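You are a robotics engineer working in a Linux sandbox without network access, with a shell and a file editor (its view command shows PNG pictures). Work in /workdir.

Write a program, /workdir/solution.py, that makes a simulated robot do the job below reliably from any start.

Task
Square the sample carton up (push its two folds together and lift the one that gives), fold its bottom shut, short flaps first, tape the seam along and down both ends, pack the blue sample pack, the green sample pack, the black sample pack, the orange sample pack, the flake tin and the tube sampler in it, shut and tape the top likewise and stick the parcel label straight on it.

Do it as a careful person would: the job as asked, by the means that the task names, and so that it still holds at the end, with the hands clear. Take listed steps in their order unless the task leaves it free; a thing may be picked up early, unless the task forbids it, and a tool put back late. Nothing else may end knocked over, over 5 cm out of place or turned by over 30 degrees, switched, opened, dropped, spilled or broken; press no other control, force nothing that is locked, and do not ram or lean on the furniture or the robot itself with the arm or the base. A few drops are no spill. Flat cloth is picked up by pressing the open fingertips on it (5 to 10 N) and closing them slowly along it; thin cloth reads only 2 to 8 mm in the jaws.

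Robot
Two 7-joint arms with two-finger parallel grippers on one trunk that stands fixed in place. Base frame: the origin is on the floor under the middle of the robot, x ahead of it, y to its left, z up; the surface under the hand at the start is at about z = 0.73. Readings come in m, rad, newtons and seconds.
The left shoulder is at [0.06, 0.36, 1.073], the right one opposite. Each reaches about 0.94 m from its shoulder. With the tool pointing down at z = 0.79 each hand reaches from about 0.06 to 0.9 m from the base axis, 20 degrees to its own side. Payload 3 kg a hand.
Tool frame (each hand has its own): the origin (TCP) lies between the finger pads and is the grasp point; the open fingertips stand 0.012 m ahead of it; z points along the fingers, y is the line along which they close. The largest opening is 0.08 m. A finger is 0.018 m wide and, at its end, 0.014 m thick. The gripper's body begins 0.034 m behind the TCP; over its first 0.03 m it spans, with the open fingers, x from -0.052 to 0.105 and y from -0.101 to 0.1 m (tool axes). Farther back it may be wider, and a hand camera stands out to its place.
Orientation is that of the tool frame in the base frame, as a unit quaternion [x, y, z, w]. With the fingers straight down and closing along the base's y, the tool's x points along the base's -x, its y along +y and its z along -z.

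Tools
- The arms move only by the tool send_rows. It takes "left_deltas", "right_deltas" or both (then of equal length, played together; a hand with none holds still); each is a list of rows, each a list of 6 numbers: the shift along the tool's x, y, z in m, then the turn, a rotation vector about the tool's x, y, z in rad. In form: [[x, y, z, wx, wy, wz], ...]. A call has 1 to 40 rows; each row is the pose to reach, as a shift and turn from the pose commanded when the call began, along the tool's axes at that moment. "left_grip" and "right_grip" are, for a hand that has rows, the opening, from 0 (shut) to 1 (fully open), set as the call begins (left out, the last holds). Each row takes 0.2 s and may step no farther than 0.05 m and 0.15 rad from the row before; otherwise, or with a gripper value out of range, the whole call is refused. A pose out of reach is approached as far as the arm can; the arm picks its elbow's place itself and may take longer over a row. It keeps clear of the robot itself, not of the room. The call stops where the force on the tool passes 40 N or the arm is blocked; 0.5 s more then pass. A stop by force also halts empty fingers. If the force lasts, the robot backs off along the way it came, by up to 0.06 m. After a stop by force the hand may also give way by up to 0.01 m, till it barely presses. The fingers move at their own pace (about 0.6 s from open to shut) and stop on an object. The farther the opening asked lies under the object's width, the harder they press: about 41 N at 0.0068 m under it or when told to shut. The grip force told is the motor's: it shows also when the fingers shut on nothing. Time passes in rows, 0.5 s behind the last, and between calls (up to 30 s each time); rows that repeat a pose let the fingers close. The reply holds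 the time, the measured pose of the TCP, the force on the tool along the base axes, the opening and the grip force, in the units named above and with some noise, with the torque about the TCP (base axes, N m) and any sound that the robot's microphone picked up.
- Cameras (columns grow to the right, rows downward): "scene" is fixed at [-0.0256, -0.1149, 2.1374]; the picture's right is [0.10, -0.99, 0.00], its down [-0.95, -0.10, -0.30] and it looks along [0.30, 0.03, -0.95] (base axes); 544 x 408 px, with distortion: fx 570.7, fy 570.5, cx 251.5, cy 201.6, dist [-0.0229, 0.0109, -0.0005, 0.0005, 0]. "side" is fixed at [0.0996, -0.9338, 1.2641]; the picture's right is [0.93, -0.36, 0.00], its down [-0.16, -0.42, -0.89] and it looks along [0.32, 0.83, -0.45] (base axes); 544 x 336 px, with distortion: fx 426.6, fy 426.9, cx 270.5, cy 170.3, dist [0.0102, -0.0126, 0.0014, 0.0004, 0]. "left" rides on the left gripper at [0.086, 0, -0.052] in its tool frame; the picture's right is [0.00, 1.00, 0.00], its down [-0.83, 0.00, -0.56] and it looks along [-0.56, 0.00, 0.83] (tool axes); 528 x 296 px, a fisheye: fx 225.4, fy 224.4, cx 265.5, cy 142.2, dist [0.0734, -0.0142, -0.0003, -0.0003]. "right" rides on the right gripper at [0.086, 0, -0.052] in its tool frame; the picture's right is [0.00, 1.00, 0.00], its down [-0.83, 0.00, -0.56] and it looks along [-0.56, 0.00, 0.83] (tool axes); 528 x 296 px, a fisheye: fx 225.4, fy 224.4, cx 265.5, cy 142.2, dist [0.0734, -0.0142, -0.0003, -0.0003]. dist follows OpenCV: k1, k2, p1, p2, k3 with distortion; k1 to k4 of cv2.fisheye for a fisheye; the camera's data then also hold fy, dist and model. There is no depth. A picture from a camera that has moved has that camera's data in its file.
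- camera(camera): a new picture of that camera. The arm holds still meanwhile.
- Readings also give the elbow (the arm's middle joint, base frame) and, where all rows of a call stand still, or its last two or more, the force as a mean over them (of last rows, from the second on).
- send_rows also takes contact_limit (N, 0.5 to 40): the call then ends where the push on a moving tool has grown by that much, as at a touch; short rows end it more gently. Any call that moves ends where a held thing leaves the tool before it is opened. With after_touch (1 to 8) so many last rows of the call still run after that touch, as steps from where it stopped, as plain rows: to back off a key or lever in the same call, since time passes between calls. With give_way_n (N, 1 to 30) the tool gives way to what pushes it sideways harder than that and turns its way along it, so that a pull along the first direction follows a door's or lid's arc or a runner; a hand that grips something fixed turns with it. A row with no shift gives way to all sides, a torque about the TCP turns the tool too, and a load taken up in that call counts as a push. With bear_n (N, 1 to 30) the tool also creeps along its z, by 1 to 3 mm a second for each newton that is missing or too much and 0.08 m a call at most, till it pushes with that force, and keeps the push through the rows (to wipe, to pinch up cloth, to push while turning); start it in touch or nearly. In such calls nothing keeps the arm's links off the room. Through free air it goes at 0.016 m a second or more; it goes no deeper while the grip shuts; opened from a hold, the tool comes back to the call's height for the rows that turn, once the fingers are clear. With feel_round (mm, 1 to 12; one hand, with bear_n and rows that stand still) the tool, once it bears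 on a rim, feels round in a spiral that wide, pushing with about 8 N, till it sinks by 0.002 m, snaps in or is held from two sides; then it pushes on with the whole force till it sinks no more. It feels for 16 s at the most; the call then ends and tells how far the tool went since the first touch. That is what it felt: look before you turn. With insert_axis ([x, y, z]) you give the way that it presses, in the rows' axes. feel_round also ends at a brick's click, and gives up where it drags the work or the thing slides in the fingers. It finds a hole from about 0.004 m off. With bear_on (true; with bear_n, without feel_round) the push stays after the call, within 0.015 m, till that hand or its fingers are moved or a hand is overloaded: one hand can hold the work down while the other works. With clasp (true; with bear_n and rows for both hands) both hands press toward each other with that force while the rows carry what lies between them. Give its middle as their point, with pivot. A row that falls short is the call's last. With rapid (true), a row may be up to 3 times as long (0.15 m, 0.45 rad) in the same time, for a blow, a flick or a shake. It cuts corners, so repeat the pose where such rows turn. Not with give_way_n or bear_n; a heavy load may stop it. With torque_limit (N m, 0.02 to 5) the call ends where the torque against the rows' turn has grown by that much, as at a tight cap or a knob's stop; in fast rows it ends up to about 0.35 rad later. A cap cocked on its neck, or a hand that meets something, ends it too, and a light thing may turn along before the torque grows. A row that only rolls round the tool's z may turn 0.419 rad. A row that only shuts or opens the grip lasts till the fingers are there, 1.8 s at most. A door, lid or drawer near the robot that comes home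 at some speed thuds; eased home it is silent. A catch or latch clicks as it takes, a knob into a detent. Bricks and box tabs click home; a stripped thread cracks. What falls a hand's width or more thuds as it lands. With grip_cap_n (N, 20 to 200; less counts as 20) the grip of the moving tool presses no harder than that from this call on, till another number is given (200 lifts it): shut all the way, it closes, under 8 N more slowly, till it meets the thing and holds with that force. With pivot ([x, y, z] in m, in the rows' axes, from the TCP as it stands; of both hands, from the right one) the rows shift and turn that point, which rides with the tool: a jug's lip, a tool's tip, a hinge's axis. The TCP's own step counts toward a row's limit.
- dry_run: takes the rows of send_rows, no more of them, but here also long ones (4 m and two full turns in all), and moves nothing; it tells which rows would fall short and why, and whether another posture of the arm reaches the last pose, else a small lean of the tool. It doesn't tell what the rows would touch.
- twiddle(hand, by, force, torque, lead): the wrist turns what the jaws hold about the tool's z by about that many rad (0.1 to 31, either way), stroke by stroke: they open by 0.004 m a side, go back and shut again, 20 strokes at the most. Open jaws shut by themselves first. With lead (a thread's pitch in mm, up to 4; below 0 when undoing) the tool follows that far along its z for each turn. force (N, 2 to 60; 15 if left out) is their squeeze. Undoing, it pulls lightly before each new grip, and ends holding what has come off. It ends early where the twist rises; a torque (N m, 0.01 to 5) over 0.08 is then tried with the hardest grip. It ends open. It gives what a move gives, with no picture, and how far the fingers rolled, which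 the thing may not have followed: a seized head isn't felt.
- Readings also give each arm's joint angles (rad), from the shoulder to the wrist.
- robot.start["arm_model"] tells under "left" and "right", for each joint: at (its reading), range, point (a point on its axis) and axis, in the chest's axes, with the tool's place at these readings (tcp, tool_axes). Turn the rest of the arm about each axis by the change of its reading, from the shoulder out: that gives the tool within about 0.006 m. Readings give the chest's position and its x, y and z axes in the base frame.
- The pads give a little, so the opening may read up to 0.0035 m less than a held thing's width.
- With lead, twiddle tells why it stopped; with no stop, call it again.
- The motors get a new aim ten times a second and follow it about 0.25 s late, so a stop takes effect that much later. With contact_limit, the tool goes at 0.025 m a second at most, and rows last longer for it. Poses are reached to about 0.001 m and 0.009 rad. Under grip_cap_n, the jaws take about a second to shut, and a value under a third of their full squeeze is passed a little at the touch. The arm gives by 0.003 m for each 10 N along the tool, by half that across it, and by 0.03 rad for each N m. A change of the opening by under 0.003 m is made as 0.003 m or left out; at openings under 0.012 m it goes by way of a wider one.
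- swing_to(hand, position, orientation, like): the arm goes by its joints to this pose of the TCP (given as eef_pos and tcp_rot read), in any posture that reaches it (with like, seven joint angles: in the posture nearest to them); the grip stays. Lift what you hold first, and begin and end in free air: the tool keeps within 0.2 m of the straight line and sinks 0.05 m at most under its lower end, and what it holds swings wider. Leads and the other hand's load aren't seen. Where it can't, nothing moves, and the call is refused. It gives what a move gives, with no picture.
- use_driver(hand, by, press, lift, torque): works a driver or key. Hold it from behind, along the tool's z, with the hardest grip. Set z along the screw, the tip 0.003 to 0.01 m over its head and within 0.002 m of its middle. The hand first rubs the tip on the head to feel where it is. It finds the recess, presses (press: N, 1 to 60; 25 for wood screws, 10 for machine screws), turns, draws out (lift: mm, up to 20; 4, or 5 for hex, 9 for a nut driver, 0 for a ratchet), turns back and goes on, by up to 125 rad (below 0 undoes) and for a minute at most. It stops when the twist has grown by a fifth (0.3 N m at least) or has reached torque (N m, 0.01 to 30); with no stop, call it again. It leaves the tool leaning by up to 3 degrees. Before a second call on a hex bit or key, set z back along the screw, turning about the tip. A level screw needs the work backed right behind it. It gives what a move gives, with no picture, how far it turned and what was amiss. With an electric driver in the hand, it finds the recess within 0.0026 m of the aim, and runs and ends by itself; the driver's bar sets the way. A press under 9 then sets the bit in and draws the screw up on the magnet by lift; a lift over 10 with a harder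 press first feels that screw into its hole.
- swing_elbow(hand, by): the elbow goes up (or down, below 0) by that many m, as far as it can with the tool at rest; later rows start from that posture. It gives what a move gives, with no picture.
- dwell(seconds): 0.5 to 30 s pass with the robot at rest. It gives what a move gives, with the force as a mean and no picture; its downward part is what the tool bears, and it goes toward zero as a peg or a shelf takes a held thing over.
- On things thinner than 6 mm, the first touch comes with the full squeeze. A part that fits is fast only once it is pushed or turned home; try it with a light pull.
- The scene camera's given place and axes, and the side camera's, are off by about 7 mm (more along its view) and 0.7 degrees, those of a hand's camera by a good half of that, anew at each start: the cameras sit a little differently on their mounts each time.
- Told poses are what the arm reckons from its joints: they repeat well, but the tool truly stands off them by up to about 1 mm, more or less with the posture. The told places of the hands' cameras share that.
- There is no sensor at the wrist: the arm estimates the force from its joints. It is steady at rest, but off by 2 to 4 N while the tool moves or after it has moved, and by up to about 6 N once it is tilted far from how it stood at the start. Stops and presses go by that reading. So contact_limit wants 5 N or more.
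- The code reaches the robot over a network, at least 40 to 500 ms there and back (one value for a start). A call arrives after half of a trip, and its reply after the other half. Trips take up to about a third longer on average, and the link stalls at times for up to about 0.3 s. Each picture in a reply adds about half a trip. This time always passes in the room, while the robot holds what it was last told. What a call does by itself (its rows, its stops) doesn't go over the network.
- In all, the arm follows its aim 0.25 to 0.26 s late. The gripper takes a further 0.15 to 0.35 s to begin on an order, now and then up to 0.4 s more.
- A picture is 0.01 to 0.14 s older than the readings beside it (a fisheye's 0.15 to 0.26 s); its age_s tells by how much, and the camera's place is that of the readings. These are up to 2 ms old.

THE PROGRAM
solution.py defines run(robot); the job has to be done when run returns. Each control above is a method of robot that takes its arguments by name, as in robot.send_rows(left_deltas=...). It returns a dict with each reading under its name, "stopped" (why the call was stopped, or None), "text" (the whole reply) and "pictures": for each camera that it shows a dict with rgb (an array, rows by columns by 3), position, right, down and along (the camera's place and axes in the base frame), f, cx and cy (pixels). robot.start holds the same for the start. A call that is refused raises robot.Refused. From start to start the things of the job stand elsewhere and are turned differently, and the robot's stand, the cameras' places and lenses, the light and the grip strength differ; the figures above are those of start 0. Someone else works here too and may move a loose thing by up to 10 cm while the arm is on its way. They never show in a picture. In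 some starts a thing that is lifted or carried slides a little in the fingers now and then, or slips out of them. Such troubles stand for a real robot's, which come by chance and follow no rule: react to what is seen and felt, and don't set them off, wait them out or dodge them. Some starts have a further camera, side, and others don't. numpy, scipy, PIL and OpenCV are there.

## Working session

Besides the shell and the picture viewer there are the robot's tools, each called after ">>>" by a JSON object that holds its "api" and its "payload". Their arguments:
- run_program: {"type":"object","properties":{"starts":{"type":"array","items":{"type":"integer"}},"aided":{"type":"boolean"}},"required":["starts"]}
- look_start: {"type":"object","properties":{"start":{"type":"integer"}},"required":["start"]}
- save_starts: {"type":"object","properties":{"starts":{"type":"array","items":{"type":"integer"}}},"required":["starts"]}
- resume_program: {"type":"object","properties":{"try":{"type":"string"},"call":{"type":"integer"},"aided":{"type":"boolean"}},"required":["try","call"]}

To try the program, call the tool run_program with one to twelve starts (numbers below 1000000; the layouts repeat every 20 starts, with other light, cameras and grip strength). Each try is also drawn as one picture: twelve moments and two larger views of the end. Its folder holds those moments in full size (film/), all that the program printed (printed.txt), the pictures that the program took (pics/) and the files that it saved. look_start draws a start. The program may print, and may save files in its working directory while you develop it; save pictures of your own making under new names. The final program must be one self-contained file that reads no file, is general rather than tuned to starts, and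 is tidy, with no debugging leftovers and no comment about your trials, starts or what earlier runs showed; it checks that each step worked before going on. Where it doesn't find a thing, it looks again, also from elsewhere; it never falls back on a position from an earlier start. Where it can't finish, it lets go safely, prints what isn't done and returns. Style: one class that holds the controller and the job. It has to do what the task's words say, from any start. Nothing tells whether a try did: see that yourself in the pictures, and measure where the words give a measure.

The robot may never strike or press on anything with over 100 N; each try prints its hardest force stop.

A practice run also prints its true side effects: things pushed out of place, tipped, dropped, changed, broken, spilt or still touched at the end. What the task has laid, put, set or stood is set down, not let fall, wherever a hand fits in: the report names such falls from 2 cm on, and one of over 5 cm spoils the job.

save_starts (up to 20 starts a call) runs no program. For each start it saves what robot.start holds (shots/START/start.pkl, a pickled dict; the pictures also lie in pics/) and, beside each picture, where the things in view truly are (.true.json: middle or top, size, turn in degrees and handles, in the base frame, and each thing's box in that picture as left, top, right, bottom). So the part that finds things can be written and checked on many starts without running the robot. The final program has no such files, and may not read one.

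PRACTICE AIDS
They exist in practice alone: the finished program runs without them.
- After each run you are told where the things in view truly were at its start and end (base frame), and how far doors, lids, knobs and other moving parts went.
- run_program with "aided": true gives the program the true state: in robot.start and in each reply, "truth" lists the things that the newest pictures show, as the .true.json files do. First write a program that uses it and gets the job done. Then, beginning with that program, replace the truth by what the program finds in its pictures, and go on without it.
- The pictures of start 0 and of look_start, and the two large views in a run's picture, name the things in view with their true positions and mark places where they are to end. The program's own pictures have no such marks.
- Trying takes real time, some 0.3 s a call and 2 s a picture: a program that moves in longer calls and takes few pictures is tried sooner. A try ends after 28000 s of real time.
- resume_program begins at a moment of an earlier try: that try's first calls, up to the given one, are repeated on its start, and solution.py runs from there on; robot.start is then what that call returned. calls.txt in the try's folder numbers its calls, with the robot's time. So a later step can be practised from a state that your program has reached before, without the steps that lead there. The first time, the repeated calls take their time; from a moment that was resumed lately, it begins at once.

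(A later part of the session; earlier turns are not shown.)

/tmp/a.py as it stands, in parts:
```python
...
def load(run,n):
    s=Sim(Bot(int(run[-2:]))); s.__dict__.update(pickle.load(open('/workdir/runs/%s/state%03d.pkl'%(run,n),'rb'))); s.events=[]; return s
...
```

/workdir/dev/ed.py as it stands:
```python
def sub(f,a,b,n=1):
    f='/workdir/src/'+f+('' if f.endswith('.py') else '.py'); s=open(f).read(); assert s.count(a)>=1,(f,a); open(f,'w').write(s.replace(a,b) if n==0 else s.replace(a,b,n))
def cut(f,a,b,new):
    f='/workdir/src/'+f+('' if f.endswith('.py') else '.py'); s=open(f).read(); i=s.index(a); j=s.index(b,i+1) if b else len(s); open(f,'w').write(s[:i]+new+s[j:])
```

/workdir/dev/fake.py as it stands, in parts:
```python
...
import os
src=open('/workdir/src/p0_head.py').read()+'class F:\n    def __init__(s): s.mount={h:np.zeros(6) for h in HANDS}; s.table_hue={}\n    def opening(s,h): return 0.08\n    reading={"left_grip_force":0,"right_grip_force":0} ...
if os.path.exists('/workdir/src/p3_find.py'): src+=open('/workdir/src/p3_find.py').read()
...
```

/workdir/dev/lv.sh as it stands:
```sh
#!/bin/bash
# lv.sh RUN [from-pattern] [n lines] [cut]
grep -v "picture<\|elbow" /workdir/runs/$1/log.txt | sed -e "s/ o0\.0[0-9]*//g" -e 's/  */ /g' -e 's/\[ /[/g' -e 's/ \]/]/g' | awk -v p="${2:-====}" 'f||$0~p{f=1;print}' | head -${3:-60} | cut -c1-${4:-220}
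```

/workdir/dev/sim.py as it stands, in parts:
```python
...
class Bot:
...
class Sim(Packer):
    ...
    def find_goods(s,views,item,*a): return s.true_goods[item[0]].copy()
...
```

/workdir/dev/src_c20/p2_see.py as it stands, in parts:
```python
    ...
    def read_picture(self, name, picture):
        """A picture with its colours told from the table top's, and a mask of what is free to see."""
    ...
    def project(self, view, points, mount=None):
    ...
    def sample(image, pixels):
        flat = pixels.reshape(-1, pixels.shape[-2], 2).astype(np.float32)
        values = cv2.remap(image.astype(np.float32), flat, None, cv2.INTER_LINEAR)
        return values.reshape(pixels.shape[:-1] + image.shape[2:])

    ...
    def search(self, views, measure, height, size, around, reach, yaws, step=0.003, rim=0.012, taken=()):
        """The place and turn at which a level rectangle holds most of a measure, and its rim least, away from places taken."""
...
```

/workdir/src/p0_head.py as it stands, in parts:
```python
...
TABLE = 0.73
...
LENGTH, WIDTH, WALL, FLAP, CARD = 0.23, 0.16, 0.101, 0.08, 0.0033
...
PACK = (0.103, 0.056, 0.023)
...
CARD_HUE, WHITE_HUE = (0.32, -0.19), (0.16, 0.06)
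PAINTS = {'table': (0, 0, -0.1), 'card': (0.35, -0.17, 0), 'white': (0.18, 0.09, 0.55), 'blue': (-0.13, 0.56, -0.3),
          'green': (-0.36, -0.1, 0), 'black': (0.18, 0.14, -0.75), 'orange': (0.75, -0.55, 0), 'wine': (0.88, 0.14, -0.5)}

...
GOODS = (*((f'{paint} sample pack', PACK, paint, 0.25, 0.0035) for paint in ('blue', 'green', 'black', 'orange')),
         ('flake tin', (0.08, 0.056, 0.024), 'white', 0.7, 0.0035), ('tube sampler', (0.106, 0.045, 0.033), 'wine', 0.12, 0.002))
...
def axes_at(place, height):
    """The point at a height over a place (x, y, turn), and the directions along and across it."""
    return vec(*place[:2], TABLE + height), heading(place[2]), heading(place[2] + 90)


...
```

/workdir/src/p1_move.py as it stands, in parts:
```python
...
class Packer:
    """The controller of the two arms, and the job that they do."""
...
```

```bash
cd /workdir; for r in 109 107 113; do echo "##### $r"; dev/lv.sh 084_start$r "^flat" 400 250 | awk '/TROUBLE/{print; exit} {print}' | grep -v "glide<\|^rank\|^gun\|^label" | tail -13; done
```

```text
##### 109
#19 32s square_up l p[0.6315 0.1891 0.7895] F[1.2 -0.7 -0.4] r p[0.6283 -0.1231 0.904] F[-6.1 -3.8 24.7] 
#20 35s square_up l p[0.6304 0.0227 0.9491] F[0.4 0.4 -0.8] r p[0.6284 -0.1231 0.904] F[-3.2 -3.5 22.3] 
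 T bT=0 c=[0.627,0.021,0.732],-90.0,0 in=[0.582,0.02,0.813]
#21 36s square_up l p[0.6301 0.0212 0.922] F[0.2 0.7 -0.6] r p[0.6285 -0.1231 0.904] F[-4. -4.1 24.8] 
 T in=[0.582,0.021,0.813]
#22 39s bear<square_up l p[0.6307 0.0206 0.9103] F[-1.8 0.7 13.7] r p[0.6281 -0.124 0.9038] F[-3.1 -4.9 23.6] 
#23 40s square_up l p[0.6309 0.0189 0.9099] F[-2.4 -1. 12.9] r p[0.6232 -0.1785 0.9775] F[-1.1 0.3 -0.4] 
 T lw=82 rw=82
#24 42s overbend<square_up l p[0.6308 0.0571 0.9105] F[-7.2 1.2 27.2] 
 T lw=96 rw=96
#25 44s overbend<square_up l p[0.6327 0.0749 0.9098] F[0.2 0.6 6.8] stopped in row 3 (left hand): the force on the tool passed its limit at 42 N (the readings are from after the stop); the commanded pose is now the measured one
 T lw=99 rw=99 c=[0.628,0.022,0.732],-90.0,0 in=[0.583,0.022,0.813]
TROUBLE squaring the carton up stopped in row 3 (left hand): the force on the tool passed its limit at 42 N (the readings are from after the stop); the commanded pose is now the measured one
##### 107
carton [0.4737 0.094 260.0227 1.9996] 0.535 [0.4737 0.094 260.0227 1.9996] 0.535
#24 37s square_up l p[0.4948 0.2211 0.7682] F[-0.4 1.2 0.] r p[0.416 -0.1879 0.7714] F[0.9 0.3 2.2] 
#25 39s square_up l p[0.4957 0.2205 0.7458] F[-0.5 1.3 -0.7] r p[0.4168 -0.1877 0.7485] F[0.6 0.6 1.2] 
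#26 41s square_up l p[0.4956 0.2205 0.7435] F[3.7 24.9 -0.4] r p[0.4185 -0.1778 0.7459] F[-4. -24.3 8.7] 
 T c=[0.476,0.099,0.733],-100.0,1 in=[0.432,0.106,0.815]
#27 48s square_up l p[0.4952 0.2188 0.7571] F[-0.8 7.3 -2.7] r p[0.4409 -0.0678 0.8971] F[-1.4 -5.6 2.7] 
 T lw=91 rw=91 c=[0.465,0.042,0.744],-100.0,6 in=[0.423,0.058,0.825]
#28 53s square_up r p[0.4416 -0.067 0.8622] F[-1. -3.2 5.1] stopped in row 23 (right hand): the force on the tool changed by as much as was asked; the commanded pose now lies on the row's line, as far along as the tool got
 T lw=92 rw=92 c=[0.467,0.054,0.732],-100.0,0 in=[0.424,0.062,0.813]
#29 56s bear<square_up l p[0.4958 0.223 0.7571] F[-0.2 8.5 -0.7] r p[0.4422 -0.0656 0.8615] F[-5.1 -4.1 24.5] 
#30 57s square_up l p[0.496 0.227 0.7593] F[-0.5 3.5 0.3] stopped in row 3 (right hand): the force on the tool passed its limit at 40 N (the readings are from after the stop); the commanded pose is now the measured one
 T c=[0.468,0.059,0.732],-100.0,0 in=[0.424,0.067,0.813]
TROUBLE squaring the carton up stopped in row 3 (right hand): the force on the tool passed its limit at 40 N (the readings are from after the stop); the commanded pose is now the measured one
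##### 113
 T rT=0
#14 20s square_up l p[0.4664 0.246 0.7445] F[0.7 -1.8 1.2] r p[0.5058 -0.1685 0.7495] F[0.1 0.5 -1.5] 
#15 22s square_up l p[0.4669 0.2444 0.743] F[-0.1 21.6 4.6] r p[0.5051 -0.1598 0.7477] F[2.5 -27.1 6.2] 
 T c=[0.48,0.121,0.732],-85.0,0 in=[0.435,0.117,0.814]
#16 29s square_up l p[0.4667 0.2429 0.7564] F[-2.7 2.1 -1.8] r p[0.4926 -0.048 0.8986] F[2.2 -4.3 0.2] 
 T lw=84 rw=84 c=[0.483,0.07,0.75],-85.0,9 in=[0.438,0.079,0.831]
#17 35s square_up r p[0.4928 -0.0471 0.8621] F[0.9 -3.1 0.7] stopped in row 24 (right hand): the force on the tool changed by as much as was asked; the commanded pose now lies on the row's line, as far along as the tool got
 T lw=92 rw=92 c=[0.483,0.076,0.732],-85.0,0 in=[0.439,0.072,0.813]
#18 38s bear<square_up r p[0.4935 -0.0451 0.8609] F[-2.5 -6.1 25.4] 
 T lw=93 rw=93 in=[0.439,0.072,0.814]
#19 39s square_up l p[0.4658 0.2491 0.7572] F[-0.1 -0.5 2.5] stopped in row 2 (right hand): the force on the tool passed its limit at 40 N (the readings are from after the stop); the commanded pose is now the measured one
 T lw=92 rw=92 c=[0.483,0.079,0.732],-85.0,0 in=[0.439,0.075,0.813]
TROUBLE squaring the carton up stopped in row 2 (right hand): the force on the tool passed its limit at 40 N (the readings are from after the stop); the commanded pose is now the measured one
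```

```bash
cd /workdir; grep "Trouble in squaring" runs/0[78]*/printed.txt | cut -c1-150 | sed 's/Trouble in squaring the carton up: //' ; for d in runs/08[134]*; do echo -n "$(basename $d) "; awk '/==== 1 /{f=1} /==== end 1 /{f=0} f&&/bear<square_up|overbend</{printf "%s ", $3; for(i=4;i<=NF;i++) if($i~/^F/){s=$i; j=i; while(s!~/\]/){j++; s=s" "$j}; n=split(s,a,/[ \]]+/); printf "%s ", a[n-1]}} END{print ""}' $d/log.txt | sed 's/bear<square_up/b/g; s/overbend<square_up/o/g; s/[a-z_<]*<overbend[^ ]* //g' | cut -c1-160; done
```

```text
runs/074_start4/printed.txt:there is no room at the folds
runs/074_start4/printed.txt:stopped in row 34 (left hand): the force on the tool passed its limit at 52 N (the read
runs/074_start4/printed.txt:a pose was out of reach
runs/074_start4/printed.txt:a pose was out of reach
runs/076_start10/printed.txt:stopped in row 34 (right hand): the force on the tool passed its limit at 53 N (the re
runs/076_start10/printed.txt:the carton was not under the hand
runs/076_start17/printed.txt:stopped in row 20 (right hand): the force on the tool passed its limit at 44 N (the re
runs/076_start17/printed.txt:something lies beside a fold
runs/076_start17/printed.txt:stopped in row 19 (right hand): the force on the tool passed its limit at 44 N (the re
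runs/076_start19/printed.txt:stopped in row 9 (left hand): the force on the tool passed its limit at 40 N (the read
runs/076_start19/printed.txt:there is no room
runs/076_start19/printed.txt:there is no room
runs/076_start4/printed.txt:stopped in row 18 (right hand): the force on the tool passed its limit at 41 N (the rea
runs/076_start4/printed.txt:stopped in row 18 (right hand): the force on the tool passed its limit at 44 N (the rea
runs/076_start5/printed.txt:there is no room at the folds
runs/077_start17/printed.txt:stopped in row 3 (left hand): the force on the tool passed its limit at 40 N (the read
runs/077_start4/printed.txt:something lies beside a fold
runs/078_start0/printed.txt:stopped in row 6 (right hand): the force on the tool passed its limit at 40 N (the read
runs/078_start0/printed.txt:stopped in row 10 (left hand): the force on the tool passed its limit at 40 N (the read
runs/078_start0/printed.txt:it is out of reach
runs/078_start0/printed.txt:it is out of reach
runs/078_start13/printed.txt:stopped in row 34 (right hand): the force on the tool passed its limit at 40 N (the re
runs/078_start17/printed.txt:stopped in row 34 (right hand): the force on the tool passed its limit at 40 N (the re
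runs/078_start17/printed.txt:stopped in row 24 (right hand): the force on the tool passed its limit at 40 N (the re
runs/078_start17/printed.txt:stopped in row 2 (right hand): the force on the tool passed its limit at 40 N (the rea
runs/079_start1/printed.txt:the carton has been moved
runs/079_start1/printed.txt:stopped in row 4 (right hand): the force on the tool passed its limit at 40 N (the read
runs/079_start33/printed.txt:stopped in row 7 (right hand): the force on the tool passed its limit at 40 N (the rea
runs/079_start33/printed.txt:stopped in row 10 (left hand): the force on the tool passed its limit at 42 N (the rea
runs/079_start62/printed.txt:stopped in row 2 (right hand): the force on the tool passed its limit at 52 N (the rea
runs/080_start49/printed.txt:stopped in row 3 (right hand): the force on the tool passed its limit at 40 N (the rea
runs/080_start50/printed.txt:stopped in row 3 (right hand): the force on the tool passed its limit at 40 N (the rea
runs/080_start58/printed.txt:stopped in row 9 (right hand): the force on the tool passed its limit at 40 N (the rea
runs/081_start40/printed.txt:something lies beside a fold
runs/081_start41/printed.txt:something lies beside a fold
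runs/081_start42/printed.txt:something lies beside a fold
runs/081_start42/printed.txt:something lies beside a fold
runs/081_start42/printed.txt:something lies beside a fold
runs/081_start42/printed.txt:something lies beside a fold
runs/081_start45/printed.txt:something lies beside a fold
runs/081_start45/printed.txt:stopped in row 3 (right hand): the force on the tool passed its limit at 40 N (the rea
runs/081_start45/printed.txt:something lies beside a fold
runs/081_start58/printed.txt:stopped in row 10 (left hand): the force on the tool passed its limit at 40 N (the rea
runs/081_start58/printed.txt:stopped in row 10 (left hand): the force on the tool passed its limit at 43 N (the rea
runs/081_start58/printed.txt:something lies beside a fold
runs/083_start47/printed.txt:something lies beside a fold
runs/083_start47/printed.txt:something lies beside a fold
runs/083_start47/printed.txt:something lies beside a fold
runs/083_start47/printed.txt:something lies beside a fold
runs/083_start74/printed.txt:something lies beside a fold
runs/083_start74/printed.txt:something lies beside a fold
runs/083_start74/printed.txt:something lies beside a fold
runs/083_start74/printed.txt:something lies beside a fold
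runs/084_start105/printed.txt:something lies beside a fold
runs/084_start107/printed.txt:stopped in row 3 (right hand): the force on the tool passed its limit at 40 N (the re
runs/084_start109/printed.txt:stopped in row 3 (left hand): the force on the tool passed its limit at 42 N (the rea
runs/084_start113/printed.txt:stopped in row 2 (right hand): the force on the tool passed its limit at 40 N (the re
runs/084_start114/printed.txt:something lies beside a fold
runs/084_start114/printed.txt:stopped in row 2 (left hand): the force on the tool passed its limit at 40 N (the rea
runs/084_start117/printed.txt:stopped in row 3 (left hand): the force on the tool passed its limit at 42 N (the rea
runs/084_start117/printed.txt:stopped in row 2 (left hand): the force on the tool passed its limit at 42 N (the rea
runs/084_start117/printed.txt:stopped in row 2 (left hand): the force on the tool passed its limit at 42 N (the rea
081_start40 b -0.9 23.9 b 12.7 23.6 o 28.5 o 27. o -2.4 
081_start41 b 22.7 b 13.3 22.8 o 22.1 o 21.2 o 0.5 
081_start42 
081_start43 b 26.7 b 14.9 23.1 o 17.4 o 15.8 o -0.9 
081_start44 b 24.6 b 15.4 22.8 o 15.2 o 14.7 o -1.6 
081_start45 b -2. 23.8 b -0.7 23.4 b 14.1 24.1 o 22.6 o 21.6 o 0.7 
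081_start46 b 26.1 b 13.9 24.6 o 19.4 o 19.7 o 1.2 
081_start47 b -0.7 24.7 b 12.4 23.9 o 29.8 o 28.7 o 0.3 
081_start50 b -2.6 23.8 b 14.1 22.7 o 25. o 23.7 o -0.9 
081_start52 b 25. b 13.5 22.5 o 18.4 o 17.7 o 0.5 
081_start53 b -3.2 24.4 b 14.1 23.5 o 29.4 o 28. o -2.6 
081_start58 b -0.2 26.3 b 14.6 24.1 o 0.6 b 22.7 b 13.9 23.5 o 7.5 b -2.4 23.1 b 14.2 22.8 o 25.8 o 24.5 o -2.9 
083_start40 b 23.8 b 14.2 23.5 o 25.7 o 8.2 o 3.8 o 9.9 o 8.9 o -1.4 
083_start41 b 24.6 b 13.7 24.5 o 8.1 o 5.6 o 3. o 22.3 o 21.1 o -0.5 
083_start42 b -1.8 23.9 b 13.4 23.3 o 3.3 o 3.5 o 0.2 o 26.1 o 27.1 o -0.4 
083_start44 b 23.9 b 13.4 24.5 o 13. o 0.9 o 1.6 o 15.5 o 14.4 o -2.8 
083_start45 b 23.2 b 12.8 25.2 o 14.9 o 7.4 o 4.5 o 18.8 o 17.1 o 0.7 
083_start46 b 24.8 b 13.9 24.5 o 24. o 5.2 o 0.8 o 15.8 o 14.6 o -1.2 
083_start47 
083_start71 b 22.4 b 14. 22.9 o 10.3 o 7.8 o 0.5 o 14.5 o 12.4 o -0.5 
083_start74 
083_start75 b 23.7 b 13.8 25.1 o 29.5 o 33.3 o 4.9 o 4.3 o o -1. 
083_start76 b 0.1 22.9 b 13.7 24. o 7.4 o 6.6 o 3.3 o 22.2 o 21.2 o 0.1 
083_start79 b 24.7 b 13.4 22.9 o 22.6 o 27.3 o 4.2 o 8.6 o 8.2 o -0.6 
084_start102 b -1.6 26.2 b 14.4 23.2 o -0.5 o 2.5 o 0.7 o 30.5 o 29.2 o -3.5 
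084_start103 b 23.7 b 13.6 23.4 o 27. o 29.6 o 6.8 o 7.9 o o 2. 
084_start104 b 24. b 12.8 24.7 o 20.5 o 24.6 o 2.5 o 10. o 9.6 o -0.8 
084_start105 b 23. b 13.5 23.3 o 12.8 o 9.3 o 2.9 o 17.8 o 16.6 o -0.4 
084_start107 b -0.7 24.5 b 25.8 b 13.8 23.1 o 14. o 6. o 1.3 o 18.2 o 17.9 o -1.3 
084_start108 b 23.6 b 15.1 23.4 o 30.1 o 16.6 o 3.3 o 11.2 o 9.8 o 0.5 
084_start109 b 24.8 b 13.7 23.6 o 27.2 o 6.8 b -1.2 23.3 b 14. 24.1 o 1.7 o 0.7 o -0.5 o 22.8 o 22.1 o -2.3 
084_start113 b 25.4 b 25.4 b 13.8 23.8 o 13.5 o 4.1 o 3.4 o 15. o 15.4 o -1.1 
084_start114 b 23.1 b 12.8 24.5 o 27.1 o 28. o 4.5 o 7.1 o o 0.1 
084_start115 b -0.4 23.9 b 12.5 24.4 o 6.3 o 3.8 o 3.7 o 24.5 o 23.2 o 1.4 
084_start117 b 24.2 b 13.7 24.7 o 26.8 o 34.5 o 5.9 b 23.9 b 14.4 24. o 26.5 o 33. o 6.9 b 23.5 b 13.3 24.8 o 24.3 o 33.4 o 5.6 b 23.6 b 13.5 22.6 o 2.3 o -0.7 o 0.6 o 22.8 
084_start118 b 23.9 b 13.9 23.6 o 33.9 o 33.1 o 5.4 o 3.3 o o -0.6 
```

```bash
cd /workdir; grep -h "^black\|NOT WORKED" runs/084_start107/log.txt runs/084_start105/log.txt | cut -c1-140; echo; for d in runs/08[134]*; do awk -v d=$(basename $d) '/^(blue|green|black|orange) sample pack|^flake|^tube/{n=NF; z=$0; k=$1; last[k]=$(n-2)" "$(n-1)" "$n} /==== end 1[0-5] /{k=$6; printf "%s:%s  ", substr(k,1,3), last[k]} END{print d}' $d/log.txt; done | grep ":" | cut -c1-220
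```

```text
NOT WORKED squaring the carton up
black sample pack [ 0.4874  0.3066 88.477 ] 0.966 0.894 0.535
black sample pack [ 0.4868  0.3068 88.8817] 0.955 0.864 0.535
black sample pack [ 0.4888  0.3069 89.8611] 1.007 1.0 0.556
black sample pack [ 0.425   0.0242 80.    ] 0.453 0 0.58
NOT WORKED packing the black sample pack
black sample pack [0.5472 0.4345 4.9995] 0.326 0.507 0.016
black sample pack [ 0.221   0.1656 90.    ] 0.432 0 0.822
black sample pack [ 0.4451  0.015  79.7974] 0.445 0.239 0.651
NOT WORKED packing the black sample pack
black sample pack [  0.5457   0.4244 179.5538] 0.326 0.406 0.013
black sample pack [ 0.221   0.1686 90.    ] 0.419 0 0.827
black sample pack [  0.4393   0.004  108.6795] 0.452 0.145 0.624
NOT WORKED packing the black sample pack
black sample pack [  0.5458   0.425  179.5986] 0.329 0.406 0.013
black sample pack [ 0.221   0.1656 90.    ] 0.422 0 0.821
black sample pack [ 0.4179  0.019  79.6682] 0.457 0.095 0.522
NOT WORKED packing the black sample pack
NOT WORKED squaring the carton up
NOT WORKED taping the bottom
black sample pack [ 0.4239  0.1618 90.6029] 0.973 0.742 0.542
black sample pack [ 0.4251  0.1611 91.5965] 1.005 0.984 0.581
black sample pack [ 0.3767 -0.1016  1.0584] 0.499 0.269 0.643
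NOT WORKED packing the black sample pack
black sample pack [ 0.1802  0.3109 91.136 ] 0.483 0.159 0.724
black sample pack [ 0.378  -0.1019  1.3989] 0.513 0.299 0.646
NOT WORKED packing the black sample pack
black sample pack [ 0.1798  0.3079 91.1409] 0.48 0.169 0.727
black sample pack [ 0.3796 -0.1015  1.141 ] 0.505 0.328 0.632

blu:0.867 0.955 0.5  gre:1.134 0.894 0.706  bla:0.695 0.71 0.629  ora:0.865 1.0 0.435  fla:0.549 0.565 0.61  tub:1.036 0.667 0.222  081_start40
blu:1.033 0.712 0.486  gre:1.137 0.727 0.663  bla:0.564 0.671 0.352  ora:0.906 0.864 0.489  fla:0.455 0.581 0.526  tub:0.994 0.853 0.209  081_start43
blu:1.009 0.773 0.556  gre:1.14 0.894 0.661  bla:0.727 0.833 0.532  ora:0.941 0.761 0.51  fla:0.774 0.468 0.881  tub:1.044 0.681 0.22  081_start50
blu:1.056 0.955 0.527  gre:1.125 0.731 0.631  bla:0.5 0.729 0.416  ora:0.952 0.955 0.512  fla:0.669 0.545 0.838  tub:1.048 0.773 0.224  081_start52
blu:1.006 0.803 0.534  gre:1.13 0.864 0.659  bla:0.777 0.956 0.455  ora:0.934 0.97 0.472  fla:0.791 0.726 0.85  tub:0.978 0.682 0.218  081_start58
blu:0.895 0.818 0.493  gre:1.162 0.909 0.696  bla:0.683 0.909 0.628  ora:0.775 0.986 0.374  fla:0.572 0.613 0.576  tub:1.026 0.913 0.197  083_start40
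blu:1.002 0.848 0.494  gre:1.147 0.924 0.663  bla:0.575 0.522 0.463  ora:0.967 0.97 0.517  fla:0.775 0.548 0.837  tub:1.036 0.843 0.219  083_start41
blu:1.015 1.0 0.519  gre:1.153 0.773 0.672  bla:0.744 0.676 0.422  ora:0.948 0.924 0.501  fla:0.791 0.581 0.882  tub:1.068 0.765 0.22  083_start42
blu:1.005 1.0 0.469  gre:1.121 0.667 0.632  bla:0.58 0.727 0.455  ora:0.901 0.687 0.512  fla:0.753 0.565 0.804  tub:1.048 0.647 0.217  083_start46
blu:0.949 0.806 0.518  gre:1.1 0.924 0.636  bla:0.655 0.721 0.556  ora:0.866 0.909 0.477  fla:0.746 0.806 0.775  tub:0.997 0.838 0.211  083_start71
blu:1.008 0.742 0.556  gre:1.127 0.864 0.648  bla:0.757 0.721 0.524  ora:0.914 0.97 0.465  fla:0.78 0.613 0.882  tub:1.026 0.681 0.217  083_start75
blu:1.032 0.687 0.545  gre:1.122 0.788 0.659  bla:0.66 0.742 0.489  ora:0.939 0.794 0.517  fla:0.777 0.483 0.854  tub:1.04 0.863 0.226  083_start76
blu:0.973 0.53 0.524  gre:1.115 0.894 0.638  bla:0.751 0.727 0.53  ora:0.928 0.985 0.453  fla:0.775 0.548 0.88  tub:1.031 0.732 0.225  083_start79
blu:0.841 0.803 0.464  gre:1.181 0.924 0.701  bla:0.616 1.0 0.624  ora:0.931 1.0 0.502  fla:0.599 0.597 0.577  tub:1.009 0.94 0.202  084_start102
blu:1.05 0.866 0.5  gre:1.158 0.712 0.669  bla:0.712 0.768 0.376  ora:0.961 0.985 0.526  fla:0.828 0.5 0.882  tub:1.054 0.731 0.228  084_start103
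blu:0.81 0.548 0.439  gre:1.119 0.761 0.673  bla:0.645 0.385 0.749  ora:0.846 0.987 0.407  fla:0.678 0.403 0.737  tub:0.974 0.773 0.236  084_start104
blu:0.752 0.97 0.381  gre:1.219 1.0 0.7  bla:0.505 0.328 0.632  ora:0.97 0.924 0.538  fla:0.657 0.597 0.668  tub:1.066 0.779 0.212  084_start105
blu:0.947 0.606 0.518  gre:1.152 0.97 0.711  bla:0.457 0.095 0.522  084_start107
blu:0.994 0.985 0.472  gre:1.171 0.924 0.674  bla:0.649 0.686 0.422  ora:0.954 0.924 0.507  fla:0.732 0.694 0.831  tub:1.005 0.697 0.2  084_start108
blu:1.025 0.697 0.567  gre:1.118 0.833 0.555  bla:0.806 0.897 0.583  ora:0.613 0.943 0.237  fla:0.752 0.639 0.798  tub:1.052 0.778 0.211  084_start109
blu:1.002 0.697 0.562  gre:1.163 0.758 0.627  bla:0.759 0.768 0.578  ora:0.923 0.985 0.436  fla:0.759 0.5 0.852  tub:1.1 0.809 0.215  084_start113
blu:0.939 0.97 0.517  gre:1.139 0.712 0.649  bla:0.685 0.727 0.557  ora:0.928 0.706 0.498  fla:0.714 0.419 0.744  tub:1.038 0.691 0.204  084_start114
blu:0.996 0.712 0.54  gre:1.15 0.667 0.665  bla:0.74 0.712 0.546  ora:0.939 0.924 0.477  fla:0.778 0.565 0.89  tub:1.075 0.775 0.219  084_start115
blu:1.014 0.955 0.519  gre:1.153 0.803 0.703  bla:0.622 0.623 0.481  ora:0.99 1.0 0.536  fla:0.794 0.661 0.875  tub:1.027 0.848 0.227  084_start117
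blu:1.018 0.746 0.518  gre:1.164 0.881 0.657  bla:0.793 0.97 0.442  ora:0.936 0.985 0.512  fla:0.8 0.607 0.893  tub:1.031 0.685 0.23  084_start118
```

```bash
cd /workdir; for r in 107 105 104; do grep -B4 "^black" runs/084_start$r/log.txt | grep "over_stack\|confirm" | cut -c1-60 | head -3; done; cat dev/pv.py | head -30
```

```text
#333 745s glide<approach<over_stack  l p[ 0.4664 -0.0158  0.
#334 745s picture<confirm_carton<over_stack left 
#356 779s glide<approach<over_stack  l p[ 0.4685 -0.0164  0.
#316 806s glide<approach<over_stack  l p[ 0.404  -0.1329  0.
#317 806s picture<confirm_carton<over_stack left 
#341 853s glide<approach<over_stack  l p[ 0.404  -0.1331  0.
#346 784s glide<approach<over_stack  l p[ 0.5045 -0.0938  0.
#347 784s picture<confirm_carton<over_stack left 
# pv.py out scale RUN:n[:x0,y0,x1,y1] ...
import sys,pickle,cv2,numpy as np
ims=[]; sc=float(sys.argv[2])
for a in sys.argv[3:]:
    p=a.split(':'); s=pickle.load(open('/workdir/runs/%s/shot%03d.pkl'%(p[0],int(p[1])),'rb')); im=s['pic']['rgb'][...,::-1]
    if len(p)>2: x0,y0,x1,y1=map(int,p[2].split(',')); im=im[y0:y1,x0:x1]
    im=cv2.resize(im,None,fx=sc,fy=sc,interpolation=cv2.INTER_CUBIC); cv2.putText(im,p[0][4:]+':'+p[1],(4,14),0,0.5,(0,255,255),1); ims.append(im)
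w=max(i.shape[1] for i in ims); h=max(i.shape[0] for i in ims); n=max(1,min(len(ims),1600//w))
ims=[np.pad(i,((0,h-i.shape[0]),(0,w-i.shape[1]),(0,0))) for i in ims]; ims+=[ims[0]*0]*(-len(ims)%n)
cv2.imwrite('/workdir/v/'+sys.argv[1]+'.png',np.vstack([np.hstack(ims[i:i+n]) for i in range(0,len(ims),n)]))
```

```bash
cd /workdir; python3 dev/pv.py a 1.5 084_start107:334 084_start107:357 084_start105:317 084_start104:347
```

```text
(no output)
```

View /workdir/v/a.png

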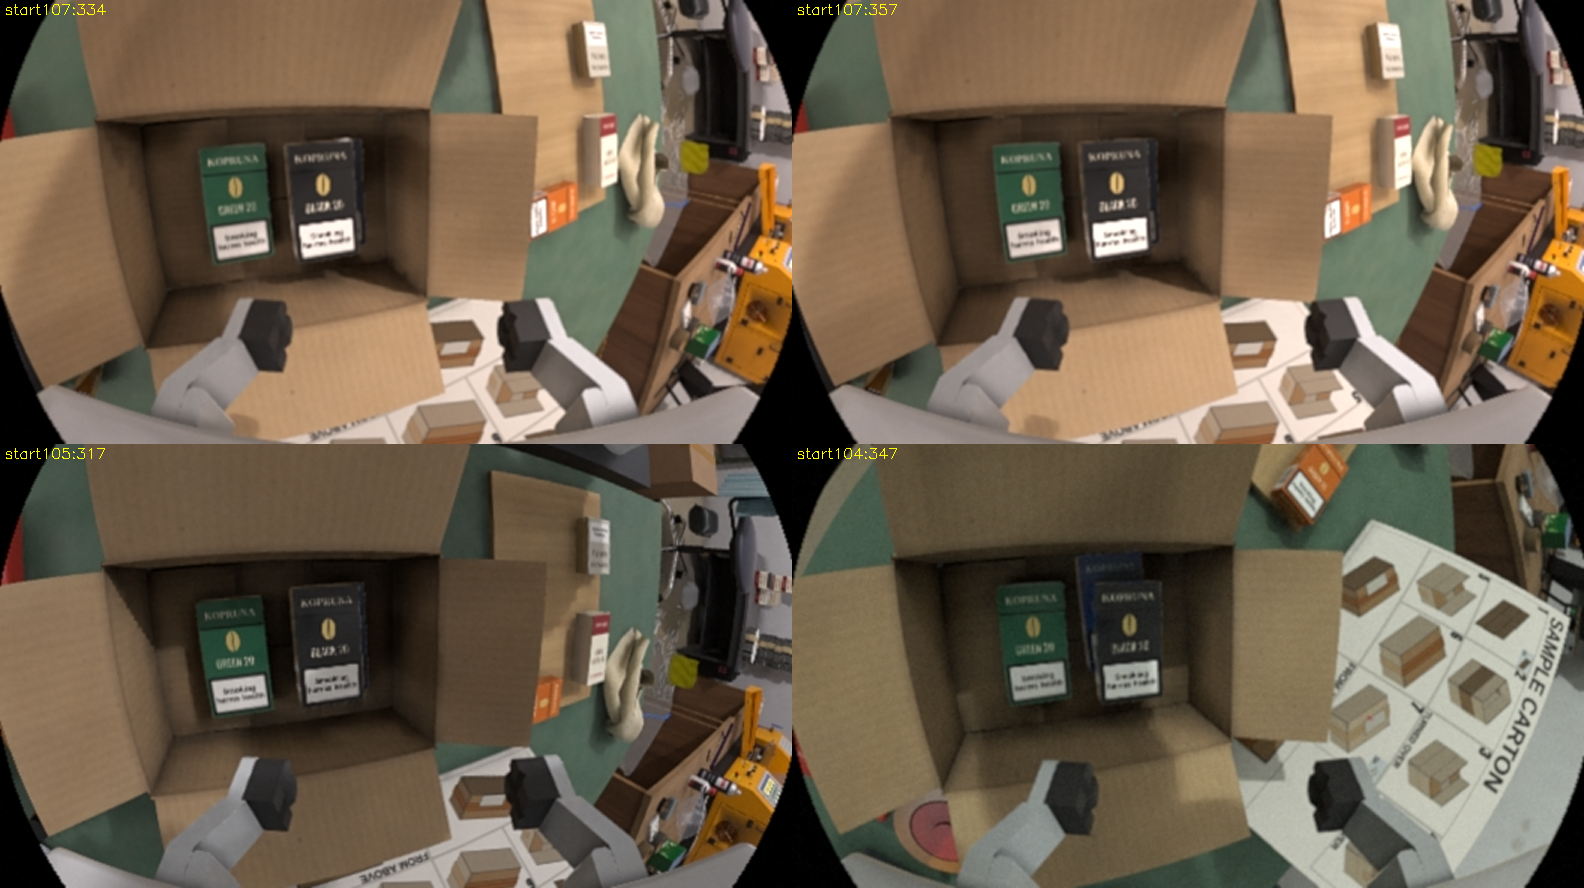

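```bash
cd /workdir; cat > /tmp/c.py <<'E'
import sys,glob; sys.argv=['x']
exec(open('/workdir/dev/sim.py').read())
def cases(step):
    for d in sorted(glob.glob('/workdir/runs/08[134]*')):
        log=open(d+'/log.txt').read(); m=re.search(r'==== %d .*?==== end %d .*? call (\d+)'%(step,step),log,re.S)
        if not m: continue
        ns=re.findall(r'#(\d+) \d+s picture<confirm_carton<over_stack (\w+)',m[0])
        if not ns: continue
        n,hand=ns[-1]; s=Packer(Bot(0)); s.__dict__.update(pickle.load(open(d+'/state%03d.pkl'%int(m[1]),'rb')))
        shot=pickle.load(open(d+'/shot%03d.pkl'%int(n),'rb')); s.reading[hand+'_opening']=shot['opening'][hand]; s.reading[hand+'_grip_force']=0
        yield d[-12:],s,shot,hand
if __name__=='__main__':
  for d,s,shot,hand in cases(12):
    v=s.read_picture(hand,shot['pic']); foot,al,ac=axes_at(s.carton,0)
    def at(pts): 
        p=s.project(v,np.array(pts)); return np.r_[np.median(s.sample(v['hue'],p),0),np.median(s.sample(v['light'],p))].round(2)
    pack=[foot+al*(0.045+a)+ac*b+Z*0.053 for a in (-0.018,-0.012,0.012,0.018) for b in np.linspace(-0.04,0.04,9)]
    f1=[foot+al*0.1+ac*b+Z*0.007 for b in np.linspace(-0.05,0.05,9)]
    f2=[foot+al*a+ac*b+Z*0.007 for b in (-0.07,0.07) for a in np.linspace(-0.05,0.08,9)]
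    print(d,at(pack),at(f1),at(f2))
E
python3 /tmp/c.py
```

```text
/081_start40 [ 0.17  0.12 -0.67] [ 0.38 -0.18 -1.42] [ 0.32 -0.09 -0.79]
/081_start43 [0.16 0.16 0.1 ] [ 0.37 -0.14 -0.76] [ 0.35 -0.1  -0.77]
/081_start50 [ 0.21  0.13 -0.38] [ 0.35 -0.08 -0.35] [ 0.36 -0.1  -0.83]
/081_start52 [ 0.18  0.15 -0.02] [ 0.38 -0.13 -0.69] [ 0.36 -0.1  -0.88]
/081_start58 [ 0.19  0.15 -0.14] [ 0.39 -0.13 -0.67] [ 0.36 -0.1  -0.77]
/083_start40 [ 0.17  0.11 -0.63] [ 0.37 -0.16 -1.18] [ 0.32 -0.09 -0.73]
/083_start41 [ 0.17  0.13 -0.04] [ 0.35 -0.11 -0.58] [ 0.34 -0.1  -0.71]
/083_start42 [ 0.17  0.14 -0.11] [ 0.34 -0.15 -0.61] [ 0.34 -0.12 -0.87]
/083_start46 [ 0.17  0.14 -0.21] [ 0.34 -0.1  -0.54] [ 0.34 -0.1  -0.85]
/083_start71 [ 0.19  0.15 -0.31] [ 0.35 -0.08 -0.58] [ 0.37 -0.14 -1.16]
/083_start75 [ 0.2   0.14 -0.43] [ 0.36 -0.09 -0.4 ] [ 0.38 -0.09 -0.9 ]
/083_start76 [ 0.18  0.14 -0.02] [ 0.38 -0.14 -0.63] [ 0.35 -0.09 -0.94]
/083_start79 [ 0.2   0.13 -0.4 ] [ 0.35 -0.09 -0.41] [ 0.37 -0.09 -0.76]
084_start102 [ 0.19  0.12 -0.46] [ 0.36 -0.14 -1.17] [ 0.34 -0.1  -0.82]
084_start103 [0.17 0.15 0.06] [ 0.39 -0.14 -0.56] [ 0.36 -0.11 -0.87]
084_start104 [ 0.2   0.13 -0.59] [ 0.37 -0.1  -0.85] [ 0.36 -0.11 -1.04]
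084_start105 [ 0.18  0.11 -0.53] [ 0.37 -0.17 -1.4 ] [ 0.32 -0.1  -0.92]
084_start107 [ 0.18  0.14 -0.62] [ 0.37 -0.11 -1.14] [ 0.34 -0.09 -0.86]
084_start108 [ 0.2   0.16 -0.04] [ 0.36 -0.08 -0.68] [ 0.36 -0.08 -0.85]
084_start109 [ 0.19  0.15 -0.67] [ 0.38 -0.13 -0.87] [ 0.36 -0.09 -0.82]
084_start113 [ 0.2   0.13 -0.57] [ 0.36 -0.08 -0.4 ] [ 0.36 -0.09 -0.85]
084_start114 [ 0.19  0.15 -0.43] [ 0.37 -0.08 -0.54] [ 0.37 -0.13 -0.97]
084_start115 [ 0.2   0.14 -0.3 ] [ 0.35 -0.08 -0.47] [ 0.39 -0.11 -0.97]
084_start117 [ 0.19  0.14 -0.24] [ 0.39 -0.13 -0.8 ] [ 0.38 -0.07 -0.86]
084_start118 [ 0.18  0.14 -0.07] [ 0.37 -0.11 -0.69] [ 0.36 -0.09 -0.78]
```

```bash
cd /workdir; cat > /tmp/e.py <<'E'
exec(open('/workdir/dev/ed.py').read())
sub('p0_head.py',"""PAINTS = {'table': (0, 0, -0.1), 'card': (0.35, -0.17, 0), 'white': (0.18, 0.09, 0.55), 'blue': (-0.13, 0.56, -0.3),
          'green': (-0.36, -0.1, 0), 'black': (0.18, 0.14, -0.75), 'orange': (0.75, -0.55, 0), 'wine': (0.88, 0.14, -0.5)}""",
"""PAINTS = {'table': (0, 0, -0.1), 'card': (0.35, -0.17, 0), 'shaded card': (0.35, -0.1, -1), 'white': (0.18, 0.09, 0.55),
          'blue': (-0.13, 0.56, -0.3), 'green': (-0.36, -0.1, 0), 'black': (0.18, 0.14, -0.75), 'orange': (0.75, -0.55, 0),
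          'wine': (0.88, 0.14, -0.5)}""")
E
python3 /tmp/e.py; cat > /tmp/d.py <<'E'
src=open('/tmp/c.py').read().split("if __name__")[0]; exec(src)
for step in (12,14,13,10):
  out=[]
  for d,s,shot,hand in cases(step):
    got=[]; s.note=lambda *it: got.append(it); i=step-10
    r=s.find_goods([s.read_picture(hand,shot['pic'])],GOODS[i],s.carton,0.075,TABLE+2*CARD+PACK[2]*(i//2))
    out.append('%s:%.2f,%.2f,%.2f%s'%(d[-3:],*(got[-1][2:] if got else (0,0,0)),'' if r is not None else '!!'))
  print(step,*out)
E
python3 /tmp/d.py
```

```text
12 t40:0.88,0.62,0.57 t43:0.77,0.67,0.35 t50:0.85,0.83,0.51 t52:0.76,0.73,0.41 t58:0.91,0.96,0.43 t40:0.92,0.89,0.57 t41:0.76,0.66,0.41 t42:0.85,0.68,0.41 t46:0.75,0.73,0.44 t71:0.95,0.72,0.53 t75:0.91,0.72,0.50 t76:0.86,0.74,0.48 t79:0.88,0.73,0.51 102:1.00,1.00,0.59 103:0.84,0.78,0.37 104:0.68,0.48,0.67 105:0.87,0.67,0.55 107:0.76,0.72,0.54 108:0.85,0.69,0.41 109:0.99,0.90,0.55 113:0.93,0.77,0.56 114:0.91,0.73,0.53 115:0.88,0.71,0.52 117:0.82,0.69,0.46 118:0.89,0.97,0.42
14 t40:0.55,0.56,0.60!! t43:0.46,0.58,0.52!! t50:0.78,0.47,0.88 t52:0.67,0.55,0.84 t58:0.80,0.73,0.85 t40:0.57,0.61,0.57 t41:0.78,0.55,0.83 t42:0.79,0.58,0.88 t46:0.76,0.56,0.80 t71:0.75,0.81,0.77 t75:0.79,0.61,0.88 t76:0.78,0.48,0.85 t79:0.79,0.55,0.88 102:0.60,0.60,0.57 103:0.83,0.50,0.88 104:0.68,0.40,0.73 105:0.66,0.60,0.66 108:0.74,0.69,0.83 109:0.75,0.64,0.80 113:0.77,0.50,0.85 114:0.72,0.42,0.74 115:0.79,0.56,0.89 117:0.80,0.66,0.87 118:0.81,0.61,0.89
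13 t40:0.87,1.00,0.43 t43:0.92,0.86,0.49 t50:0.94,0.76,0.51 t52:0.96,0.95,0.51 t58:0.94,0.97,0.47 t40:0.77,0.99,0.37 t41:0.98,0.97,0.52 t42:0.96,0.92,0.50 t46:0.93,0.69,0.51 t71:0.86,0.91,0.47 t75:0.92,0.97,0.46 t76:0.95,0.79,0.51 t79:0.93,0.98,0.45 102:0.95,1.00,0.50 103:0.98,0.98,0.52 104:0.84,0.99,0.40 105:0.97,0.92,0.54 108:0.97,0.92,0.50 109:0.63,0.94,0.23 113:0.93,0.98,0.43 114:0.92,0.71,0.49 115:0.94,0.92,0.47 117:1.00,1.00,0.54 118:0.95,0.99,0.51
10 t40:0.88,0.95,0.50 t43:1.04,0.71,0.49 t50:1.02,0.77,0.56 t52:1.06,0.96,0.53 t58:1.02,0.80,0.53 t40:0.90,0.82,0.49 t41:1.01,0.85,0.49 t42:1.02,1.00,0.52 t46:1.02,1.00,0.47 t71:0.96,0.78,0.52 t75:1.02,0.74,0.56 t76:1.04,0.69,0.55 t79:0.99,0.53,0.52 102:0.85,0.80,0.46 103:1.06,0.87,0.50 104:0.82,0.55,0.44 105:0.76,0.97,0.38 107:0.96,0.56,0.52 108:1.00,0.99,0.47 109:1.03,0.70,0.57 113:1.01,0.70,0.56 114:0.95,0.97,0.52 115:1.01,0.71,0.54 117:1.02,0.95,0.52 118:1.03,0.75,0.52
```

```bash
cd /workdir; dev/lv.sh 084_start103 "==== 18" 30 330; echo; dev/lv.sh 084_start113 "==== 16" 60 300 | awk '/TROUBLE/{print; exit} {print}' | tail -22
```

```text
==== 18 laying the label on
rank (0,) [0.3968 1. 0.9793 0.686]
places 496 [0.5024 -0.0076 -9.5072] 1.15
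rank (270,) [1. 1. 1.]
#441 932s glide<rise<park l p[0.4353 0.1059 1.0802] F[-0.4 -0.3 0.9] 
#442 935s glide<park<approach l p[0.4187 0.5001 1.1014] F[0.2 -1.2 2.6] 
#443 940s glide<approach<begin r p[0.5007 -0.4876 0.9378] F[1.1 -1.3 0.2] 
label [0.5031 -0.4651 3.4228] 0.887 0.851
rank (0,) [0.3967 1. 0.9565 0.6697]
#445 943s glide<approach<take_label r p[0.4435 -0.5179 0.8946] F[0.6 -1.7 -1.] 
#446 944s take_label<lay_label r p[0.4399 -0.4694 0.8413] F[0.6 -1.6 -0.1] 
#447 946s take_label<lay_label r p[0.4604 -0.4677 0.8121] F[0.2 -1.3 0.4] 
#448 948s take_label<lay_label r p[0.4649 -0.4673 0.8324] F[-0.4 -0.9 -0.1] 
#449 949s squeeze<take_label<lay_label r p[0.4628 -0.4676 0.8365] F[1.1 -2.3 -0.1] stopped in row 1 (right hand): the force on the tool passed its limit at 40 N (the readings are from after the stop); the commanded pose is now the measured one
 T pack0+1=0.053,0.003,0.749,y2,t0 pack0-1=-0.040,0.000,0.749,y1,t0 pack1+1=0.053,0.001,0.772,y1,t0 pack1-1=-0.042,0.001,0.772,y1,t0 tin2+1=0.042,0.002,0.795,y-0,t0 pler2-1=-0.040,0.003,0.800,y1,t0
TROUBLE laying the label on stopped in row 1 (right hand): the force on the tool passed its limit at 40 N (the readings are from after the stop); the commanded pose is now the measured one
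#450 952s back_off<back_off l p[0.418 0.5075 1.1767] F[-0.6 -0.4 0.8] 
#451 954s back_off<back_off r p[0.4741 -0.4851 0.9091] F[0.4 -0.2 -0.8] 
#452 955s glide<park<back_off l p[0.4192 0.4999 1.0998] F[-1.8 -1.1 1.8] 
#453 957s glide<rise<park r p[0.4736 -0.4851 1.0792] F[-0.3 -0.7 -0.4] 
#454 960s glide<park<back_off r p[0.4198 -0.4996 1.0997] F[1.7 -0.4 -0.5] 
rank (120,) [1. 1. 1. -1.4969]
#455 964s glide<approach<begin l p[0.4405 0.1035 1.049] F[-0.4 -0.3 1.5] r p[0.4396 -0.1175 1.0456] F[-0.4 -0.8 0.1] 
 T label=[0.468,-0.142,0.988],89.0,88
 T label=[0.468,-0.142,0.988],92.0,88
 T label=[0.469,-0.142,0.988],94.0,89
carton [0.5025 -0.0051 -9.4842 90.791 91.9051 90. 93.0791 90. 0.104] 0.611
label [0.549 -0.0686 11.7147] 0.139 0.158
NOT WORKED laying the label on
rank (0,) [0.3967 1. 0.9565 0.6697]

carton [0.4739 0.0378 19.4795 90.189 -63.0983 -54.69 -57.2389 -58.5749 0.104] 0.492
carton [0.472 0.0369 20.3871 89.1832 -60.8905 -55.7838 -58.4091 -57.2761 0.104] 0.675
#367 841s fold_top l p[0.6649 0.1053 0.8758] F[0.2 -1.7 1.3] r p[0.2798 -0.029 0.8765] F[1.7 0.6 0.] 
#368 847s fold_top l p[0.5438 0.0622 0.8438] F[-4.3 -5.4 7.] r p[0.4009 0.0136 0.8437] F[3.7 1.6 5.3] 
 T lT=92 rT=91 c=[0.447,0.116,0.782],19.0,90
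#369 856s fold_top 
 T rT=92
#370 858s fold_top l p[0.5651 0.0919 0.8509] F[-1.6 -1.5 7.4] 
 T lT=94 rT=70 c=[0.446,0.116,0.782],20.0,90 in=[0.474,0.039,0.738]
#371 863s fold_top r p[0.4742 -0.002 0.9123] F[0.6 -0.3 -0.7] 
 T lT=52 rT=71
#372 866s fold_top r p[0.4843 0.0022 0.8381] F[-3.2 -0.3 5.5] 
 T bT=-69 lT=90 rT=102 c=[0.447,0.116,0.782],20.0,90 in=[0.475,0.039,0.738]
#373 869s bear<fold_top r p[0.4859 0.0027 0.8291] F[-3.7 -3.7 21.7] 
 T bT=-75 lT=98 rT=106 pack0+1=0.055,0.003,0.748,y3,t1 pack0-1=-0.038,0.005,0.748,y1,t0 pack1+1=0.053,0.004,0.771,y-0,t1 pack1-1=-0.039,0.003,0.771,y-0,t0 tin2+1=0.044,0.001,0.794,y-0,t1 pler2-1=-0.038,0.005,0.799,y-0,t0
#374 874s fold_top l p[0.4162 0.1976 0.8768] F[0.5 -2.3 1.8] r p[0.486 0.0027 0.8291] F[-3.7 -3.1 20.7] 
 T bT=-76
#375 881s fold_top l p[0.4592 0.0767 0.8535] F[1.5 -1.2 7.] r p[0.4861 0.0028 0.8292] F[-2.8 0.2 19.7] 
 T fT=85 c=[0.448,0.116,0.782],20.0,90
#376 884s bear<fold_top l p[0.4591 0.0763 0.8507] F[3.8 -3. 4.9] r p[0.4861 0.0028 0.8292] F[-2.4 -0.8 18.8] stopped in row 10 (left hand): the arm was blocked (hand on something outside); the commanded pose is now the measured one
 T fT=89 pack0-1=-0.037,0.005,0.748,y1,t0
TROUBLE shutting the top stopped in row 10 (left hand): the arm was blocked (hand on something outside); the commanded pose is now the measured one
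```

```bash
cd /workdir; dev/lv.sh 084_start117 "==== 16" 60 300 | awk '/TROUBLE/{print; exit} {print}' | grep -v "^carton" | tail -19; dev/lv.sh 084_start113 "==== 16" 40 200 | grep "^rank (-\?1, \|^places"; dev/lv.sh 084_start117 "==== 16" 40 200 | grep "^rank (-\?1, \|^places";  dev/lv.sh 084_start113 "TROUBLE shutting" 24 250 | grep -v "glide\|^rank"
```

```text
#434 956s fold_top l p[0.4926 -0.0724 0.8438] F[3.1 -2. 2.2] r p[0.6357 -0.1241 0.8438] F[-3.5 2.5 4.5] 
 T lT=92 rT=92 c=[0.535,-0.174,0.782],160.0,90 in=[0.563,-0.098,0.738]
#435 965s fold_top 
 T rT=93
#436 967s fold_top r p[0.6572 -0.1546 0.8515] F[-1. 0.1 6.] 
 T lT=61 rT=94 c=[0.533,-0.175,0.782],159.0,90
#437 972s fold_top l p[0.5663 -0.058 0.9122] F[-3.5 0.2 -2.5] 
 T lT=62 rT=53
#438 974s fold_top l p[0.5765 -0.0626 0.8388] F[-5.7 2.2 3.5] 
 T bT=-68 lT=95 rT=90 c=[0.546,-0.179,0.782],158.0,90 in=[0.577,-0.103,0.738]
#439 978s bear<fold_top l p[0.5766 -0.0625 0.829] F[-8.2 4.2 20.] 
 T bT=-76 lT=102 rT=99 pack0+1=0.078,0.002,0.748,y0,t0 pack0-1=-0.023,0.004,0.748,y-2,t6 pack1+1=0.066,0.002,0.771,y0,t1 pack1-1=-0.017,0.002,0.770,y-2,t6 tin2+1=0.057,0.004,0.794,y-2,t1 pler2-1=-0.013,0.002,0.798,y-2,t6
#440 982s fold_top l p[0.5771 -0.0629 0.8288] F[-9.8 4.4 20.2] r p[0.5053 -0.257 0.8775] F[-0.5 0.3 -0.6] 
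 T c=[0.547,-0.179,0.782],158.0,90
#441 989s fold_top l p[0.5775 -0.0632 0.8286] F[-10.3 4.9 21.2] r p[0.5507 -0.1367 0.8549] F[1.9 -2.5 7.4] 
 T fT=82
#442 990s bear<fold_top r p[0.5526 -0.1375 0.8502] F[1.4 -0.6 4.4] the right forearm leant on something, up to 13 N / stopped in row 5 (right hand): the force on the tool passed its limit at 40 N (the readings are from after the stop); the commanded pose is now the measured one
 T bT=-74 fT=89 lT=101 rT=98 c=[0.548,-0.18,0.782],158.0,90 in=[0.579,-0.104,0.738] pack0+1=0.080,0.002,0.749,y0,t0 pack0-1=-0.020,0.003,0.748,y-2,t7 pack1+1=0.068,0.001,0.772,y0,t0 pack1-1=-0.011,0.001,0.770,y-2,t7 tin2+1=0.059,0.003,0.795,y-2,t0 pler2-1=-0.005,0.002,0.798,y-2,t7
TROUBLE shutting the top stopped in row 5 (right hand): the force on the tool passed its limit at 40 N (the readings are from after the stop); the commanded pose is now the measured one
places 524 [0.4742 0.038 19.476] 0.776
rank (-1, -1, 'right') [0.6259 0.2704 -1.3039 -2.]
places 533 [0.5642 -0.0992 -20.] 0.62
places 533 [0.5645 -0.0987 -20.3133] 0.949
rank (-1, 1, 'left') [0.6488 0.3 -2. -2.]
TROUBLE shutting the top stopped in row 10 (left hand): the arm was blocked (hand on something outside); the commanded pose is now the measured one
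#377 887s back_off<back_off l p[0.4539 0.091 0.9223] F[0.8 -1. 0.6] r p[0.4862 0.0028 0.8289] F[-5.2 -3.3 21.1] 
 T fT=43
#378 889s back_off<back_off r p[0.4931 -0.0082 0.8952] F[0.3 0.8 -1.7] 
 T bT=-60 fT=40 lT=86 rT=86 c=[0.454,0.107,0.782],19.0,90 in=[0.481,0.03,0.738]
carton [0.48 0.0286 19.6522 89.321 45.5466 61.7881 43.6965 63.0794 0.104] 0.437 [0.4801 0.0285 19.6884 89.3078 44.8508 61.3855 43.6813 55.7361 0.104] 0.399
carton [0.4803 0.0283 19.4187 89.4681 -61.5669 55. -38.6723 55. 0.104] 0.438 [0.4803 0.0284 19.4353 89.4861 -61.5304 55. -38.7392 55. 0.104] 0.435
carton [0.4802 0.0306 19.068 90.6521 45.0051 67.682 43.3966 77.8492 0.104] 0.519 [0.4801 0.0307 18.9453 90.8149 34.3158 68.1762 49.0103 77.3604 0.104] 0.464
carton [0.4815 0.0279 18.9178 90.6669 -60.7603 55. -78.2601 55. 0.104] 0.445 [0.4816 0.0278 18.911 90.6611 -60.7195 55. -78.3204 55. 0.104] 0.442
==== end 16 shutting the top True call 391 cpu 5.712
==== 17 taping the top
places 291 [0.4734 0.0366 20.] 0.42
pitch 38.0 38
places 291 [0.4802 0.0306 19.068] 0.55
```

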